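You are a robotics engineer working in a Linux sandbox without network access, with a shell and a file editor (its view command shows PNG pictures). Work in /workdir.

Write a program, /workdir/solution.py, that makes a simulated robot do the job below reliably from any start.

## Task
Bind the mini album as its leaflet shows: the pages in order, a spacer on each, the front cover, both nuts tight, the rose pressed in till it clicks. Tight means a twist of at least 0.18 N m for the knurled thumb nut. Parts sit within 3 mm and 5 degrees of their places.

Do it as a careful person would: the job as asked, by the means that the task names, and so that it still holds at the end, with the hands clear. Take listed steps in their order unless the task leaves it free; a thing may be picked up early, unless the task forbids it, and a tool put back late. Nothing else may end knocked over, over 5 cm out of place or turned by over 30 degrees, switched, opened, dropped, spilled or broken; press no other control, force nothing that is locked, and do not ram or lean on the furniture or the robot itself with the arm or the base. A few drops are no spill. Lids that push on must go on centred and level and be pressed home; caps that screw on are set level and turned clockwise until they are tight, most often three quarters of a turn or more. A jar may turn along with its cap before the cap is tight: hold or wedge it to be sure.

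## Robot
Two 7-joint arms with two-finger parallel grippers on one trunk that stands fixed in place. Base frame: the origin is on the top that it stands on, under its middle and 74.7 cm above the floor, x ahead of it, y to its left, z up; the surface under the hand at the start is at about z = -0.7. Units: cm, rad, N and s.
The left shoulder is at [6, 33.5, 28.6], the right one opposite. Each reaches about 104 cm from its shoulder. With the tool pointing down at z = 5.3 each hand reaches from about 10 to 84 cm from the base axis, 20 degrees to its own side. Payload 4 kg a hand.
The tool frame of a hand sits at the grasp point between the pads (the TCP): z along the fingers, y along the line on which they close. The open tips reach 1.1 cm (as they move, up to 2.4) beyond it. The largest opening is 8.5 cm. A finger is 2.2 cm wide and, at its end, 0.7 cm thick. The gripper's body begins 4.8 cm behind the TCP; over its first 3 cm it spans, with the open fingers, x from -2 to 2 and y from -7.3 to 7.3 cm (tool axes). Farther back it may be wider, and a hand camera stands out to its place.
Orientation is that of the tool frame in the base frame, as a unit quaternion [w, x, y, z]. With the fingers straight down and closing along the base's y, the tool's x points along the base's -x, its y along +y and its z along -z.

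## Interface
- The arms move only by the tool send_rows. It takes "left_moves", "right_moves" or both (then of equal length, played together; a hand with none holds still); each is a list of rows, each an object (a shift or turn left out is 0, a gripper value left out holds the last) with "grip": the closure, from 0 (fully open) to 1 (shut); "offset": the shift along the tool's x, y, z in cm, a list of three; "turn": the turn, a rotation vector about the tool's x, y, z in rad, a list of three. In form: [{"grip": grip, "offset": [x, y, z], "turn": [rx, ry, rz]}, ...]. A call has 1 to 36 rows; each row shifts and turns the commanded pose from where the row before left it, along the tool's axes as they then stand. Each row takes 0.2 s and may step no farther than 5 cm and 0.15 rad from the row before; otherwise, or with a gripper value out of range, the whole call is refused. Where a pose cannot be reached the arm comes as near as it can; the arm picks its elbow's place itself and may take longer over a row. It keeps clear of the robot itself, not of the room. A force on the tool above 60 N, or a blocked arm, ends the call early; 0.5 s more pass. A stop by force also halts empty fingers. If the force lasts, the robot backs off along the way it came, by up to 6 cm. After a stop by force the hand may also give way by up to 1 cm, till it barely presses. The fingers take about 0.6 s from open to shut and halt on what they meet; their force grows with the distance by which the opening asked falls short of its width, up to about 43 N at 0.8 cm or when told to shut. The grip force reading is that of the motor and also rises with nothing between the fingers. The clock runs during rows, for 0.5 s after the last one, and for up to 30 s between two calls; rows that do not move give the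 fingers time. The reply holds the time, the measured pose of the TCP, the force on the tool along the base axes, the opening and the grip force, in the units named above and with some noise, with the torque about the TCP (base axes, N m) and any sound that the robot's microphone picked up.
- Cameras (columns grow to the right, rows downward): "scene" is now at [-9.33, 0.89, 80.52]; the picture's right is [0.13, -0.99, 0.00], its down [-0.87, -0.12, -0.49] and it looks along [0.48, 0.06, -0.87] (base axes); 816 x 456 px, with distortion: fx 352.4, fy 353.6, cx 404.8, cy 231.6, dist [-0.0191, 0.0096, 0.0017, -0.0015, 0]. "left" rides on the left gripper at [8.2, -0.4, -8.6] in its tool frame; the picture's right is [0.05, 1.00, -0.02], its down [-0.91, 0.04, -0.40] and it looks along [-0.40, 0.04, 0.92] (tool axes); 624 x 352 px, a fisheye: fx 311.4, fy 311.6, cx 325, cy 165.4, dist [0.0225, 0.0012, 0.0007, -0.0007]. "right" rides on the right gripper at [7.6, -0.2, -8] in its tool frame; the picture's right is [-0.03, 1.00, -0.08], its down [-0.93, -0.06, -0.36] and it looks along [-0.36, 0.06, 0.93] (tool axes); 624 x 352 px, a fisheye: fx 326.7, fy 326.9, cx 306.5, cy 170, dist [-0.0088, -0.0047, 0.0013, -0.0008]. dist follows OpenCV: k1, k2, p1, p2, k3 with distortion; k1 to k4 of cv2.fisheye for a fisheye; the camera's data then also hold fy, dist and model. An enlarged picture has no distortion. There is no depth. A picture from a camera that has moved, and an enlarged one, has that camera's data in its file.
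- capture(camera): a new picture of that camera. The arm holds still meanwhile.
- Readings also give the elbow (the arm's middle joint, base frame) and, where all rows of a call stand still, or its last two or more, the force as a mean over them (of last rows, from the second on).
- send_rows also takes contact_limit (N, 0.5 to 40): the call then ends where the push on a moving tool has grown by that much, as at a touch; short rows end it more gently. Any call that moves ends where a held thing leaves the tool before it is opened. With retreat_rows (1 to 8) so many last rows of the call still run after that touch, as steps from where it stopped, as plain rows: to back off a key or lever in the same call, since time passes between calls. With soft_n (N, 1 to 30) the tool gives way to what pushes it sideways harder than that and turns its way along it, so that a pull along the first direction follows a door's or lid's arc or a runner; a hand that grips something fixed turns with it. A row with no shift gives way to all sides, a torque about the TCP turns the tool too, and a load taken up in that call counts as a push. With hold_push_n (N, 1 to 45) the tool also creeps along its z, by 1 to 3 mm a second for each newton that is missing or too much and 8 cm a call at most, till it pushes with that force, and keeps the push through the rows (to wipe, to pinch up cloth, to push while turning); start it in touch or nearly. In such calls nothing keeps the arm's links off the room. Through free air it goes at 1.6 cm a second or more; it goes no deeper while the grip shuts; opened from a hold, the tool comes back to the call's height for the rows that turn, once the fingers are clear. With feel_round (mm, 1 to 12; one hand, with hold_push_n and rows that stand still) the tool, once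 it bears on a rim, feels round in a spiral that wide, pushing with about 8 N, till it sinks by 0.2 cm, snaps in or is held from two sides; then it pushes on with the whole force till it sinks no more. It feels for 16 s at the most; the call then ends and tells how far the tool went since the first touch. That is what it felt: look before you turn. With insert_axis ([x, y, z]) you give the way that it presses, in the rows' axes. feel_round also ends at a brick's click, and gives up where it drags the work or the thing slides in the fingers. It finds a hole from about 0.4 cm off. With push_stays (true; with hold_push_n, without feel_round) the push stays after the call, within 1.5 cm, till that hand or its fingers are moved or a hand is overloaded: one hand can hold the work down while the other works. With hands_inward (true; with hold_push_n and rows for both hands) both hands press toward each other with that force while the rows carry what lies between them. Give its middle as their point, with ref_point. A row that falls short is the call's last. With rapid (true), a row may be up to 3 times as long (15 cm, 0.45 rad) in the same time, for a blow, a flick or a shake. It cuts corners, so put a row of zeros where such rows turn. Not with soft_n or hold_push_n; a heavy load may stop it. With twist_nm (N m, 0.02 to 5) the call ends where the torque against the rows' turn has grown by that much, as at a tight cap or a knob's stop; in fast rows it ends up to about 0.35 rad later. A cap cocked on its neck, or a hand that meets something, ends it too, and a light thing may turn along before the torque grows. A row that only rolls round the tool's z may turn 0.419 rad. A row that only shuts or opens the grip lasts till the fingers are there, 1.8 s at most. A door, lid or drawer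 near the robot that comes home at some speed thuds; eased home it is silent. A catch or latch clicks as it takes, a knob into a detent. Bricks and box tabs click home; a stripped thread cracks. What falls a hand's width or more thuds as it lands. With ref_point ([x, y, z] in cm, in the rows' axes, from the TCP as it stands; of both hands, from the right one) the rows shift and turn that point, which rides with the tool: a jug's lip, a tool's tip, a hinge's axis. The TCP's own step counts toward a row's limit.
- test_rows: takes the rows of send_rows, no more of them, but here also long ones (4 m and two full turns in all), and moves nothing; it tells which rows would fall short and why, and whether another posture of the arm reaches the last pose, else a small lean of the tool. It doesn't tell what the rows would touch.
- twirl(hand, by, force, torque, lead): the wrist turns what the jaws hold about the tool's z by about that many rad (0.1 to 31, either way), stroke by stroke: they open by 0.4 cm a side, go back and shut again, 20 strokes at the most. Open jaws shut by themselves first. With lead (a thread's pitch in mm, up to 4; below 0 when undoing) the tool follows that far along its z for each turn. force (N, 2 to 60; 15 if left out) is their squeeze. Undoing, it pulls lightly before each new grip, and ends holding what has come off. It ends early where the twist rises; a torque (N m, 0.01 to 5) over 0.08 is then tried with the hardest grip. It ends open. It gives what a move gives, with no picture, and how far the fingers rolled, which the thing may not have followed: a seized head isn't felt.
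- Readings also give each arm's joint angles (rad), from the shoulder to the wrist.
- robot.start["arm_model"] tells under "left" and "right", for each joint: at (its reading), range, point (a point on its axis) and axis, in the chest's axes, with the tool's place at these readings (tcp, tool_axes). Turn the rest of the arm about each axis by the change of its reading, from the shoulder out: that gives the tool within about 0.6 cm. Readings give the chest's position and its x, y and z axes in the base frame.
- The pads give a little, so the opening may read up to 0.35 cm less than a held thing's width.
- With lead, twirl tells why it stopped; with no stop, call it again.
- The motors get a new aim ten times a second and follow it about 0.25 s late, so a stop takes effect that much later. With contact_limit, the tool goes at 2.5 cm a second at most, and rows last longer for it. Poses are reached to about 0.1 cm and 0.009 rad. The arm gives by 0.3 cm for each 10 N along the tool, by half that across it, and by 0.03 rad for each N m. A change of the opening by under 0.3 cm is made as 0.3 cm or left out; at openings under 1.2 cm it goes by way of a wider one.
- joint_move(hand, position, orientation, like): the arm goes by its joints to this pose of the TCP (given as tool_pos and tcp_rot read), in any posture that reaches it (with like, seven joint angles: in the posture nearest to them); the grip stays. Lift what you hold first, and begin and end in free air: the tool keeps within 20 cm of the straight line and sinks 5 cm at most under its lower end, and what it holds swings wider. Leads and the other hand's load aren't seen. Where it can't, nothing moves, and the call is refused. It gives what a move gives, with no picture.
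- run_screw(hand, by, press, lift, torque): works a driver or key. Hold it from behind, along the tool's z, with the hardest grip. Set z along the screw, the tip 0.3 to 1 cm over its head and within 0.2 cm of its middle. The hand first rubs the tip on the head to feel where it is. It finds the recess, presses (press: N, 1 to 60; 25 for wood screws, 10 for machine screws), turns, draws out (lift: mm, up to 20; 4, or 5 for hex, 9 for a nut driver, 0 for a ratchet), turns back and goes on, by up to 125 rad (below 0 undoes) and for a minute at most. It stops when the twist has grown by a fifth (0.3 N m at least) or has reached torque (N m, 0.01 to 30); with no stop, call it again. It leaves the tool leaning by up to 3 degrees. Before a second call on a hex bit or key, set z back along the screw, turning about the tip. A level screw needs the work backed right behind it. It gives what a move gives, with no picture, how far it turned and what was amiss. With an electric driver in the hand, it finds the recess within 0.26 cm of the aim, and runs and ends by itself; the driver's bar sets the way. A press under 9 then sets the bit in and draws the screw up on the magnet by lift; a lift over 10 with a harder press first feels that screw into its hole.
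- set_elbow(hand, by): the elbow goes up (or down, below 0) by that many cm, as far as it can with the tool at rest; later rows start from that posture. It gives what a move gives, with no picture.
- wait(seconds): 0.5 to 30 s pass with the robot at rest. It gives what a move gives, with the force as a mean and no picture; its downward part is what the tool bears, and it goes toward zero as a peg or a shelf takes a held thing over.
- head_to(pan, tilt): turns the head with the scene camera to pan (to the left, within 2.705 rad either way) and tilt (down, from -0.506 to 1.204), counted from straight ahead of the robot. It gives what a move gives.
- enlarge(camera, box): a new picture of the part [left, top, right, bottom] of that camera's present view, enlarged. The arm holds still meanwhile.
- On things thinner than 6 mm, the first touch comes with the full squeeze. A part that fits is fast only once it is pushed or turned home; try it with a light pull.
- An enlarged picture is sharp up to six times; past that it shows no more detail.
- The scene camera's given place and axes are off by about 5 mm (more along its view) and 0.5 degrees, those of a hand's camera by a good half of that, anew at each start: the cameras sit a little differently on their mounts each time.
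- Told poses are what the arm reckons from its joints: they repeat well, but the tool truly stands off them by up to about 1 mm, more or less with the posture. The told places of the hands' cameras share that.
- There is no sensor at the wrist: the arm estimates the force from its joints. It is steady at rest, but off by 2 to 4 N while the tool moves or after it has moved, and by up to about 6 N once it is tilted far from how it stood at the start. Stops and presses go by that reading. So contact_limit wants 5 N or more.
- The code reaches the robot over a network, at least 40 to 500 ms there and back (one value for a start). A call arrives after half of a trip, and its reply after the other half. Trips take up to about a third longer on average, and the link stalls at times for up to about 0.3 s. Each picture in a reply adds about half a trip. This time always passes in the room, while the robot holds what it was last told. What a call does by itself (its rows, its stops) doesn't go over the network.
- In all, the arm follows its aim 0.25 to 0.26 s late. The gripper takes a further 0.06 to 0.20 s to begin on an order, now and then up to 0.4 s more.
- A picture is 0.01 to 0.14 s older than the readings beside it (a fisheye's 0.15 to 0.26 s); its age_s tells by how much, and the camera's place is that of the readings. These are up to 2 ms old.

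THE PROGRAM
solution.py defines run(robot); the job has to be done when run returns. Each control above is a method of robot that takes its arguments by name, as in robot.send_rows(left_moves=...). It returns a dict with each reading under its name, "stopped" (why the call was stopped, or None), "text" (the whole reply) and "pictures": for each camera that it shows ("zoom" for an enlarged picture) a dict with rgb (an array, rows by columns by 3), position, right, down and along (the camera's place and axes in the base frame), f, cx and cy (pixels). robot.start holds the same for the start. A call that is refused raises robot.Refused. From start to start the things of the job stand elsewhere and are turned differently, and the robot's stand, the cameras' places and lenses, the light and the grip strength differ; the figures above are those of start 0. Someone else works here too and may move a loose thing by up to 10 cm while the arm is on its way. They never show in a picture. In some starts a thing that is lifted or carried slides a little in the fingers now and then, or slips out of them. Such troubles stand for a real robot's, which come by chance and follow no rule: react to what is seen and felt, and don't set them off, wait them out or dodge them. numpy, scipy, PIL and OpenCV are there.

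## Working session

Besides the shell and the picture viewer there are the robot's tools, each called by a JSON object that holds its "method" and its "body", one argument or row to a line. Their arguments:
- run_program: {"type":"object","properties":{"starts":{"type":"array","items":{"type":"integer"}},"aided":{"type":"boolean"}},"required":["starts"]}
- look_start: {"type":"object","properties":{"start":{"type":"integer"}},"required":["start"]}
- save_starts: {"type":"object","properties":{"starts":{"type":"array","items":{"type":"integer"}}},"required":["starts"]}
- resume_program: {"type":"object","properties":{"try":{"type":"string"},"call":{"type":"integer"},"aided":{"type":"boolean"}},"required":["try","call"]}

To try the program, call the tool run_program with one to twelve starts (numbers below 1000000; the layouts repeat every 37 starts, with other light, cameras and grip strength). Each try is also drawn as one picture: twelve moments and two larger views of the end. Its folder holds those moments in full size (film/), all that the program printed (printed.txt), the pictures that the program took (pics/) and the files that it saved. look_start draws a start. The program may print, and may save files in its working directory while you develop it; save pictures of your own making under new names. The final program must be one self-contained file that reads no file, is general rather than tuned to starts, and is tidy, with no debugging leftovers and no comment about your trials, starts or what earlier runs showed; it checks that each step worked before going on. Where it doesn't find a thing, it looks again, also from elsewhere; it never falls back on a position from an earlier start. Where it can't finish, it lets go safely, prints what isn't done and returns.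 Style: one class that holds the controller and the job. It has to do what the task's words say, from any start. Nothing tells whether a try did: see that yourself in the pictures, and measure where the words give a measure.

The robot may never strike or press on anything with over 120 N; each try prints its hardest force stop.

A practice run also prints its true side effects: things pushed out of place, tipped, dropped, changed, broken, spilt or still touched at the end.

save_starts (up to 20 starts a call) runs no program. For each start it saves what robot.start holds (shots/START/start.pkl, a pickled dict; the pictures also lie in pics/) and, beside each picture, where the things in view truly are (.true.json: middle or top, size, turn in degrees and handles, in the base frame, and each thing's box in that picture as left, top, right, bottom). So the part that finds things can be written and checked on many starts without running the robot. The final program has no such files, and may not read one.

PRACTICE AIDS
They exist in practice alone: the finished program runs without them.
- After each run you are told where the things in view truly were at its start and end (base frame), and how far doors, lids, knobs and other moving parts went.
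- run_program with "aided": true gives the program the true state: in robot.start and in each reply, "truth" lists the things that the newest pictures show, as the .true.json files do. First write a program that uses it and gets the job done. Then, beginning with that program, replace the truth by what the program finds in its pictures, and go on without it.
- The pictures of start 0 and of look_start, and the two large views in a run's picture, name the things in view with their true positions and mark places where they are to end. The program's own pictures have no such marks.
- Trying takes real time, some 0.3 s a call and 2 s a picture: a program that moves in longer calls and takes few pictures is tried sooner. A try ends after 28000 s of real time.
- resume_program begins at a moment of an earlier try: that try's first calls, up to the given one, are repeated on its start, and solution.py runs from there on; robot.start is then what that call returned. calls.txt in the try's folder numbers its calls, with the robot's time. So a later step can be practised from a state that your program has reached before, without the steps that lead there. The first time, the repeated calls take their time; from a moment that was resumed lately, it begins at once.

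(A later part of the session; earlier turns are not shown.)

```bash
cd /workdir && sed -n 1,30p solution.py && sed -n 1330,1547p solution.py
```

```text
"""Binds the mini album: pages and spacers on the posts, front cover, two nuts, the rose.

Units are cm, rad, N and s. Poses are 4x4 matrices in the robot's base frame.
"""
import re
from collections import deque, namedtuple
from itertools import combinations, islice, product
from types import SimpleNamespace

import cv2
import numpy as np
from scipy.optimize import least_squares
from scipy.spatial.distance import cdist
from scipy.spatial.transform import Rotation

HANDS = ("left", "right")


# ---------------------------------------------------------------- poses

def frame(position=(0, 0, 0), turn=(0, 0, 0)):
    """The pose with this position and this rotation vector."""
    pose = np.eye(4)
    pose[:3, :3] = cv2.Rodrigues(np.array(turn, float))[0]
    pose[:3, 3] = position
    return pose


def yawed(angle):
    return frame(turn=(0, 0, angle))
            goal = self.seat_pose(tips) @ frame((*nudge, 0), (0, 0, load.turn))
            share = self.line_up(goal)
            self.lower(HOVER + 0.7)
            unbent = self.look_at_load() > 0.87 * share
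            height = apply(self.tool() @ load.hold, self.scale * load.kind.holes)[:, 2].max()
            if unbent and height < goal[2, 3] - 0.25:
                if self.lower(max(0, height - self.seat_pose(seat)[2, 3]) + 0.02, 8) < 0.3:
                    return
            self.slide(self.cleared(self.aim), 1.0)
        raise Trouble(f"the {load.name} doesn't go onto the posts")

    def release(self):
        width, self.load = self.load.width, None
        self.open_to(width + 1.0)
        self.slide(self.cleared(raised(self.aim, 4)))

    def inspect(self, name, seat, needed=None):
        """How far the thing of that name is off its seat, as a pose; None if it isn't there."""
        kind = THINGS[name][0]
        play = (0.5, 0.5, 0.1, 0.1) if kind.symmetry else (0.2, 0.5, 0.005, 0.1)
        above = (*(seat + kind.grip)[:2], CLEAR_HEIGHT)
        there = self.hand and length((self.aim - self.seat_pose(above))[:2, 3]) < 2
        for sides in [[]] * bool(there) + [[np.pi / 2], [0, np.pi], [np.pi / 4, -np.pi / 4]]:
            try:
                if sides:
                    self.reach_over(above, sides)
            except Trouble:
                continue
            self.open_to(FULL_OPENING)
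            seen = self.look_at(name, self.seat_pose(seat), 0.1, play, needed)
            if seen and length((seen.pose - self.seat_pose(seat))[:2, 3]) < 0.8:
                return inverse(self.seat_pose(seat)) @ seen.pose
        return None

    def press_on(self, point, force, rubs=()):
        """Presses on a point of the album with the shut fingertips; gives how far above it they stopped."""
        pose = self.reach_over(point, (0, np.pi))
        self.open_to(0)
        self.lower((self.aim - pose)[2, 3] + 0.5)
        pressed = raised(self.aim, -0.15)
        for rub in rubs:
            self.slide(frame((*rub, 0)) @ pressed, 0.1)
        self.push(force)
        height = (self.aim - pose)[2, 3]
        self.slide(self.cleared(raised(self.aim, 3)))
        return height

    def goes_down(self, seat, off):
        """Whether a part that is seen that far off its seat is down on it, if need be after a light press."""
        return off[2, 3] <= HANGING or self.press_on(seat, 6, 7 * NUDGES[2:]) <= 0.2

    def lay_in(self, name, seat):
        """Sees to it that a thing of that name lies on the posts, as far down as it goes."""
        off = self.inspect(name, seat) if tuple(seat) in self.offered else None
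        if off is None or not self.goes_down(seat, off):
            self.laid.pop(tuple(seat), None)
            self.fetch(name, seat, None if off is None else Sighting(self.seat_pose(seat) @ off, 1, name))
            self.thread(seat)
            self.release()
            off = self.inspect(name, seat)
            if off is None:
                raise Trouble(f"the {name} isn't on the posts")
            if not self.goes_down(seat, off):
                raise Trouble(f"the {name} doesn't go all the way down")
        self.laid[tuple(seat)] = name

    # ------------------------------------------------------------ the nuts

    def set_on_nut(self, seat, cover_seat):
        """A mishap with the first nut may have knocked the loose cover off, so that is seen to first."""
        if self.attempted and "nut" not in self.laid.values():
            self.lay_in("front cover", cover_seat)
        self.lay_in("nut", seat + (0, 0, NUT_RISE))

    def twist(self):
        return self.now[f"{self.hand}_ft_torque"][2]

    def is_tight(self, free):
        """Nips the nut with a firm grip; the twist that it bears is what ends when the fingers open."""
        self.open_to(free)
        for angle in (0.02, 0.027, 0.035, 0.045, 0.06, 0.1):
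            self.roll(0, angle)
            if self.opening() < NUT.width - 0.6:
                raise Trouble("the fingers don't find the nut")
            held = self.twist()
            self.open_to(free)
            held -= self.twist()
            if held >= TIGHT or held < 0.1 and angle > 0.03:
                break
        return held >= TIGHT

    def tighten(self, seat):
        """Turns the nut on that post clockwise, stroke by stroke, till it is tight."""
        off = self.inspect("nut", seat)
        if off is not None and length(off[:2, 3]) > 0.2:
            self.shift_album(off)
        free_run = 0 if off is None else (off[2, 3] - 0.1) * 2 * np.pi / PITCH
        towards = {hand: (self.seat_pose(seat)[:3, 3] - self.chains[hand].points[1])[:2] for hand in HANDS}
        hand = max(HANDS, key=lambda hand: min(length(towards[hand]), ELBOW_ROOM) + (hand == self.hand))
        middle = np.arctan2(*towards[hand][::-1]) - yaw_of(self.bench)
        tool = self.go_over([self.seat_pose(seat - (0, 0, 0.68), hand) @ hand_pose((0, 0, 0), middle)], [hand])
        light, free = self.scale * NUT.width + np.array([-0.3, 0.9])
        self.open_to(free)
        if self.lower((self.aim - tool)[2, 3]) > 0.2:
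            raise Trouble("the fingers don't get round the nut")
        wound, (begin, end) = 0.0, STROKES[hand]
        for _ in range(24):
            if free_run <= 0 and self.is_tight(free):
                break
            if wound > begin / 2:
                wound += self.roll(free, begin - wound)
            turned = self.roll(light, end - wound)
            wound, free_run = wound + turned, free_run - turned
        else:
            raise Trouble("the nut doesn't come tight")
        self.slide(self.cleared(self.aim))
        self.roll(free, -wound)
        off = self.inspect("nut", seat)
        if off is None or abs(off[2, 3]) > 0.25:
            raise Trouble("the nut isn't down on the cover")

    # ------------------------------------------------------------ the rose

    def enter_bezel(self, cover_seat):
        """Brings the rose over the cover's bezel and pushes it in."""
        on_rim = frame(self.scale * (BEZEL + (0, 0, BEZEL_HEIGHT + ROSE.thickness)))
        self.carry_beside(self.seat_pose(cover_seat) @ on_rim)
        cover = self.look_at("front cover", self.seat_pose(cover_seat), 0.05, (0.3, 0.3, 0.05, 0.05))
        if not cover:
            raise Trouble("the bezel isn't to be seen")
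        self.line_up(cover.pose @ on_rim)
        if self.lower(HOVER + 0.8) > 0.55 and not self.clicked:
            self.play([{}] * 5, hold_push_n=10, feel_round=3, insert_axis=(-self.aim[2, :3]).tolist())
            self.aim = self.tool()
            if (cover.pose @ on_rim - self.aim @ self.load.hold)[2, 3] < 0.25 and not self.clicked:
                raise Trouble("the rose doesn't go into the bezel")
        self.push(FIRM)

    def press_rose(self, cover_seat):
        seat = cover_seat + BEZEL + (0, 0, BEZEL_HEIGHT + ROSE.thickness - 0.6)
        if tuple(seat) not in self.offered or self.inspect("rose", seat, 0.4) is None:
            self.fetch("rose", seat)
            self.offered.add(tuple(seat))
            self.enter_bezel(cover_seat)
            self.release()
            if self.inspect("rose", seat, 0.4) is None:
                raise Trouble("the rose isn't in the bezel")
        if not self.clicked:
            self.press_on(seat + (0, 0, 0.4), FIRM)
        if not self.clicked:
            raise Trouble("the rose hasn't clicked")

    # ------------------------------------------------------------ going on after trouble

    def back_off(self):
        """Lifts the hand clear, puts back what it still holds, and parks the arm."""
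        if not self.hand:
            return
        if not self.load:
            self.open_to(self.opening() + 1)
        self.aim = self.tool()
        self.slide(self.cleared(self.aim), 1.0)
        if self.load:
            self.put_down(self.load.home)
        self.park()

    def persist(self, step, *arguments):
        """Tries a step till it has worked."""
        self.last_seen, self.attempted, self.clicked = None, [], False
        for attempt in range(ATTEMPTS):
            if attempt in (0, ATTEMPTS // 2):
                self.spares = []
            try:
                if attempt:
                    self.back_off()
                return step(*arguments)
            except Trouble as trouble:
                if attempt == ATTEMPTS - 1:
                    raise
                print(f"Trying again: {trouble}.")

    def stand_clear(self):
        for _ in range(3):
            try:
                return self.back_off()
            except Trouble as trouble:
                print(f"The hand isn't clear yet: {trouble}.")

    # ------------------------------------------------------------ the whole job

    def steps(self, order):
        """What is to be done, in turn: the words for each step, its method and its arguments."""
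        steps, top = [], np.zeros(3)
        for name in [*(name for page in order for name in (page, "spacer")), "front cover"]:
            top = top + (0, 0, THINGS[name][0].thickness)
            steps.append((f"laying in the {name}", self.lay_in, name, top))
        nuts = list(zip(("first", "second"), top + HOLES + (0, 0, NUT.thickness)))
        for which, seat in nuts:
            steps.append((f"setting on the {which} nut", self.set_on_nut, seat, top))
            steps.append((f"tightening the {which} nut", self.tighten, seat))
        steps += [(f"trying the {which} nut again", self.tighten, seat) for which, seat in nuts]
        return steps + [("pressing in the rose", self.press_rose, top)]

    def bind(self):
        to_do = [("the whole job",)]
        try:
            to_do = self.steps(self.persist(self.survey))
            while to_do:
                self.persist(*to_do[0][1:])
                to_do.pop(0)
            print("The album is bound.")
        except Trouble as trouble:
            print(f"Giving up, as {trouble}. Not done: {', '.join(words for words, *_ in to_do)}.")
        self.stand_clear()


def run(robot):
    AlbumBinder(robot).bind()
```

```bash
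cd /workdir && grep -nE "^(TIGHT|FIRM|HANGING|ATTEMPTS)" solution.py && grep -n "clicked" solution.py | head -4 && python3 - <<'E'
import glob,cv2,numpy as np,os
ims=[]
for s in range(248,260):
    f=sorted(glob.glob(f'runs/040_start{s}/pics/*_zoom.png'))[-1]
    im=cv2.resize(cv2.imread(f),(320,240)); cv2.putText(im,str(s),(5,20),0,0.7,(0,255,255),2)
    e=cv2.imread(sorted(glob.glob(f'runs/040_start{s}/film/*.png'))[-1])
    h,w=e.shape[:2]; e=e[int(h*.1):int(h*.75),int(w*.22):int(w*.8)]
    ims.append(np.hstack([im,cv2.resize(e,(380,240))]))
cv2.imwrite('dev/end040.png',np.vstack([np.hstack(ims[i:i+3]) for i in range(0,12,3)]))
fs=sorted(glob.glob('runs/040_start258/pics/*.png')); print(len(fs),[os.path.basename(f)[:3] for f in fs])
E
awk '$2>400 && $2<490' runs/040_start258/calls.txt | grep -E "enlarge|capture" | tr '\n' ';'
```

```text
750:TIGHT = 0.28                            # the twist that a nut has to withstand: 0.18 N m and a margin
751:FIRM = 48.0                             # the hardest push on the rose
753:HANGING = 0.27                          # a part that is seen this far above its seat may have caught on a post
755:ATTEMPTS = 12
788:        self.clicked = False    # whether it has been heard to click
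798:        self.clicked |= bool(re.search("heard:.*(snap|click)", reply["text"]))
1011:            if not self.slide(raised(self.aim, -0.2)) or self.clicked or self.now[f"{self.hand}_ft_force"][2] > force:
1461:        if self.lower(HOVER + 0.8) > 0.55 and not self.clicked:
148 ['000', '000', '000', '005', '006', '008', '009', '011', '015', '019', '022', '026', '030', '034', '038', '042', '048', '052', '056', '059', '063', '067', '072', '076', '078', '083', '088', '097', '099', '102', '107', '114', '117', '121', '126', '134', '136', '140', '144', '152', '154', '159', '163', '171', '173', '177', '181', '188', '190', '194', '199', '207', '209', '212', '216', '223', '225', '226', '231', '235', '243', '245', '248', '252', '259', '261', '265', '270', '277', '279', '282', '287', '293', '295', '300', '304', '311', '313', '317', '321', '327', '329', '334', '338', '345', '347', '351', '355', '361', '363', '366', '370', '377', '379', '384', '388', '396', '398', '401', '405', '411', '413', '419', '423', '431', '433', '436', '440', '446', '448', '452', '457', '464', '466', '469', '473', '479', '482', '487', '491', '498', '500', '504', '508', '514', '517', '552', '554', '560', '564', '571', '573', '576', '580', '586', '589', '620', '625', '638', '642', '654', '656', '661', '665', '672', '674', '677', '689']
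248 402.3 s enlarge;254 411.2 s enlarge;256 415.3 s enlarge;260 423.1 s enlarge;264 429.9 s enlarge;271 443.2 s enlarge;273 444.9 s enlarge;276 448.1 s enlarge;280 452.6 s enlarge;286 460.8 s enlarge;288 464.6 s enlarge;292 475.6 s enlarge;296 482.6 s enlarge;
```

View /workdir/dev/end040.png

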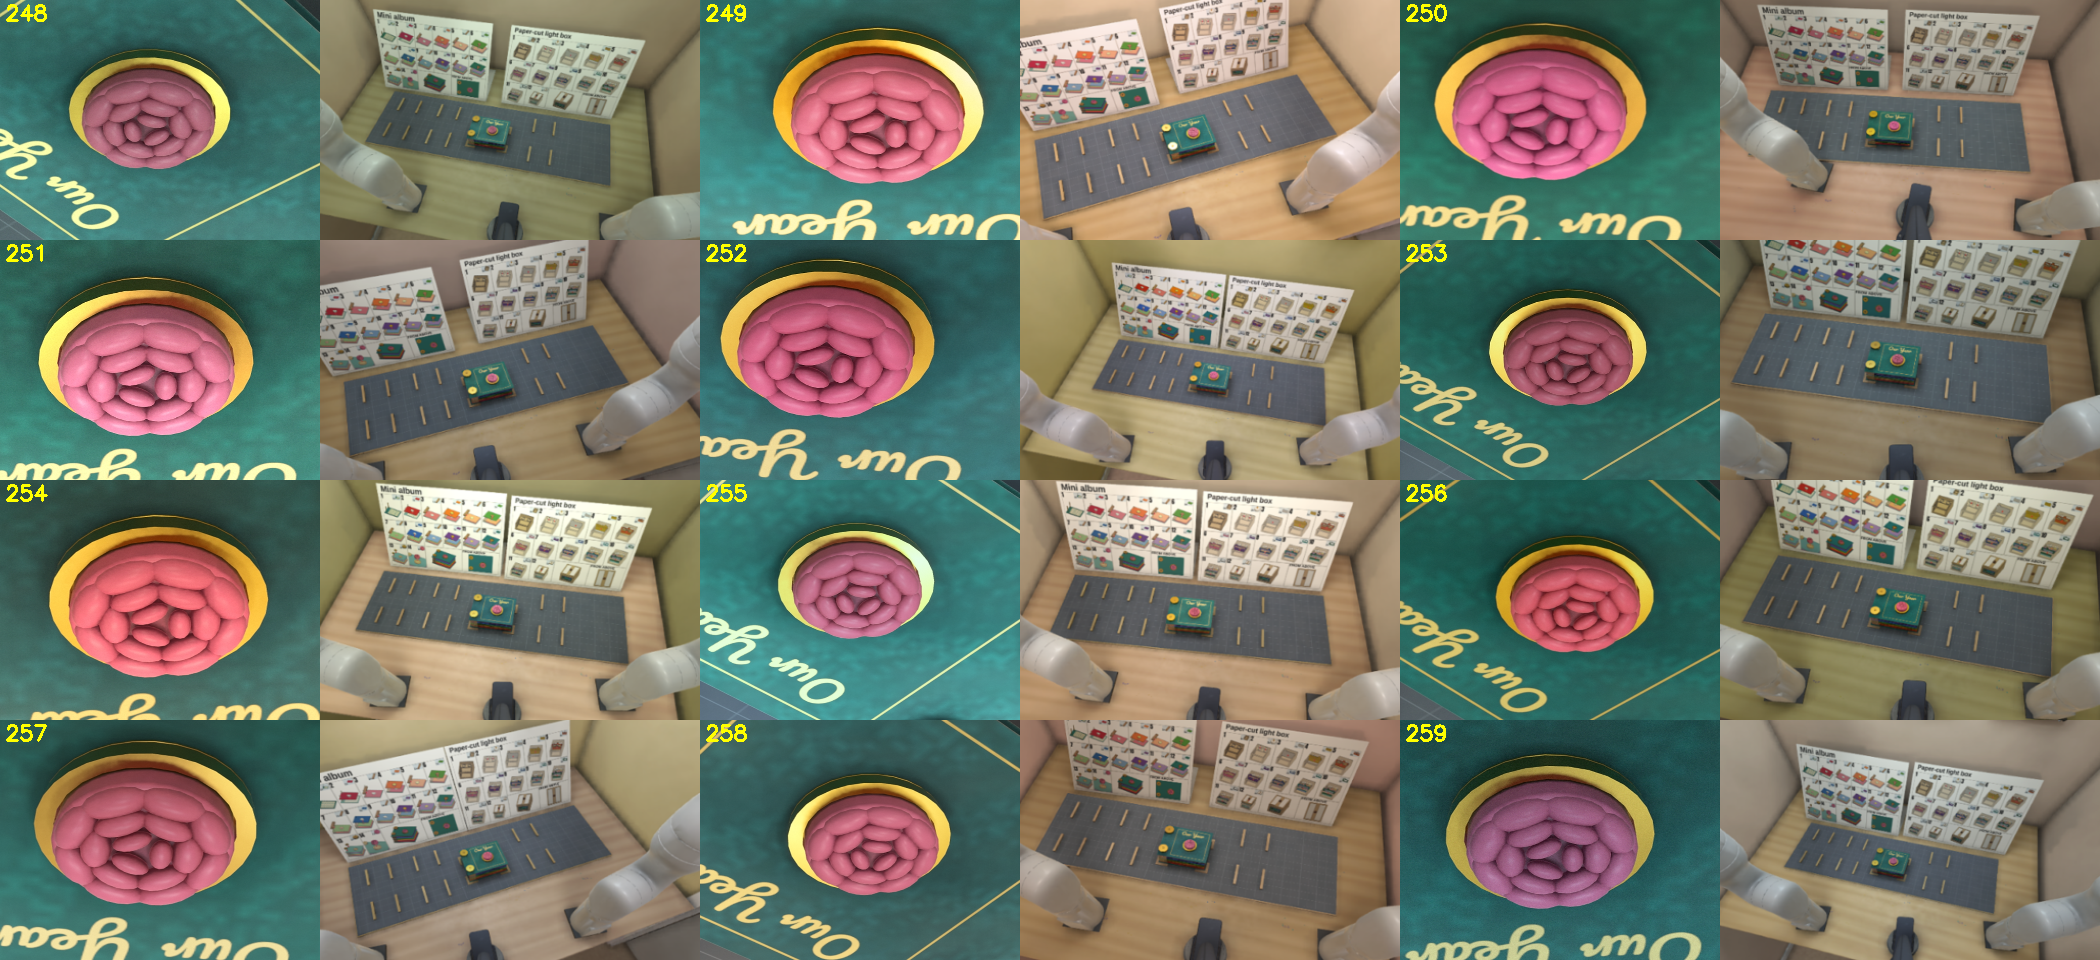

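```bash
cd /workdir && python3 - <<'E'
import glob,cv2,numpy as np
ims=[]
for n in ['277','279','293','295','311','313']:
    im=cv2.resize(cv2.imread(glob.glob(f'runs/040_start258/pics/{n}_*.png')[0]),(420,300)); cv2.putText(im,n,(5,20),0,0.7,(0,255,255),2); ims.append(im)
cv2.imwrite('dev/sp258.png',np.vstack([np.hstack(ims[:3]),np.hstack(ims[3:])]))
E
cmp solution.py runs/040_start259/solution.py && echo "solution.py is the one that ran"; python3 -m pyflakes solution.py 2>&1 | head; awk 'length>120' solution.py | wc -l; grep -n "^class " solution.py; grep -niE "#.*(trial|start [0-9]|earlier run|debug)" solution.py; grep -n "print(" solution.py
```

```text
solution.py is the one that ran
python3.13: No module named pyflakes
0
758:class Trouble(Exception):
762:class AlbumBinder:
1509:                print(f"Trying again: {trouble}.")
1516:                print(f"The hand isn't clear yet: {trouble}.")
1540:            print("The album is bound.")
1542:            print(f"Giving up, as {trouble}. Not done: {', '.join(words for words, *_ in to_do)}.")
```

View /workdir/dev/sp258.png

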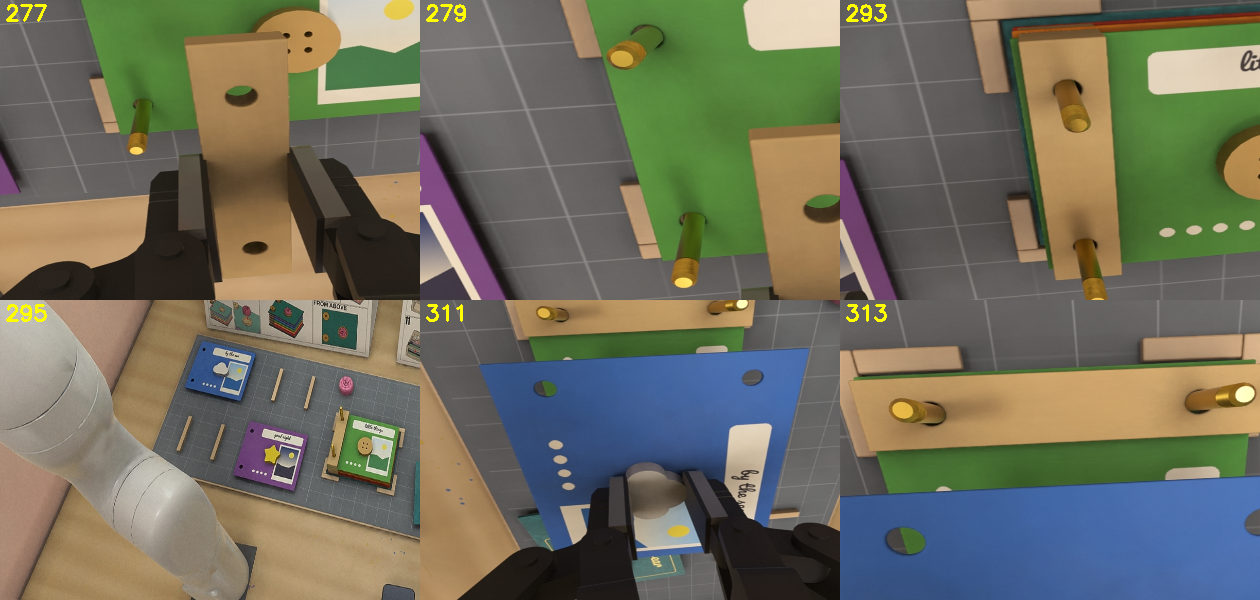

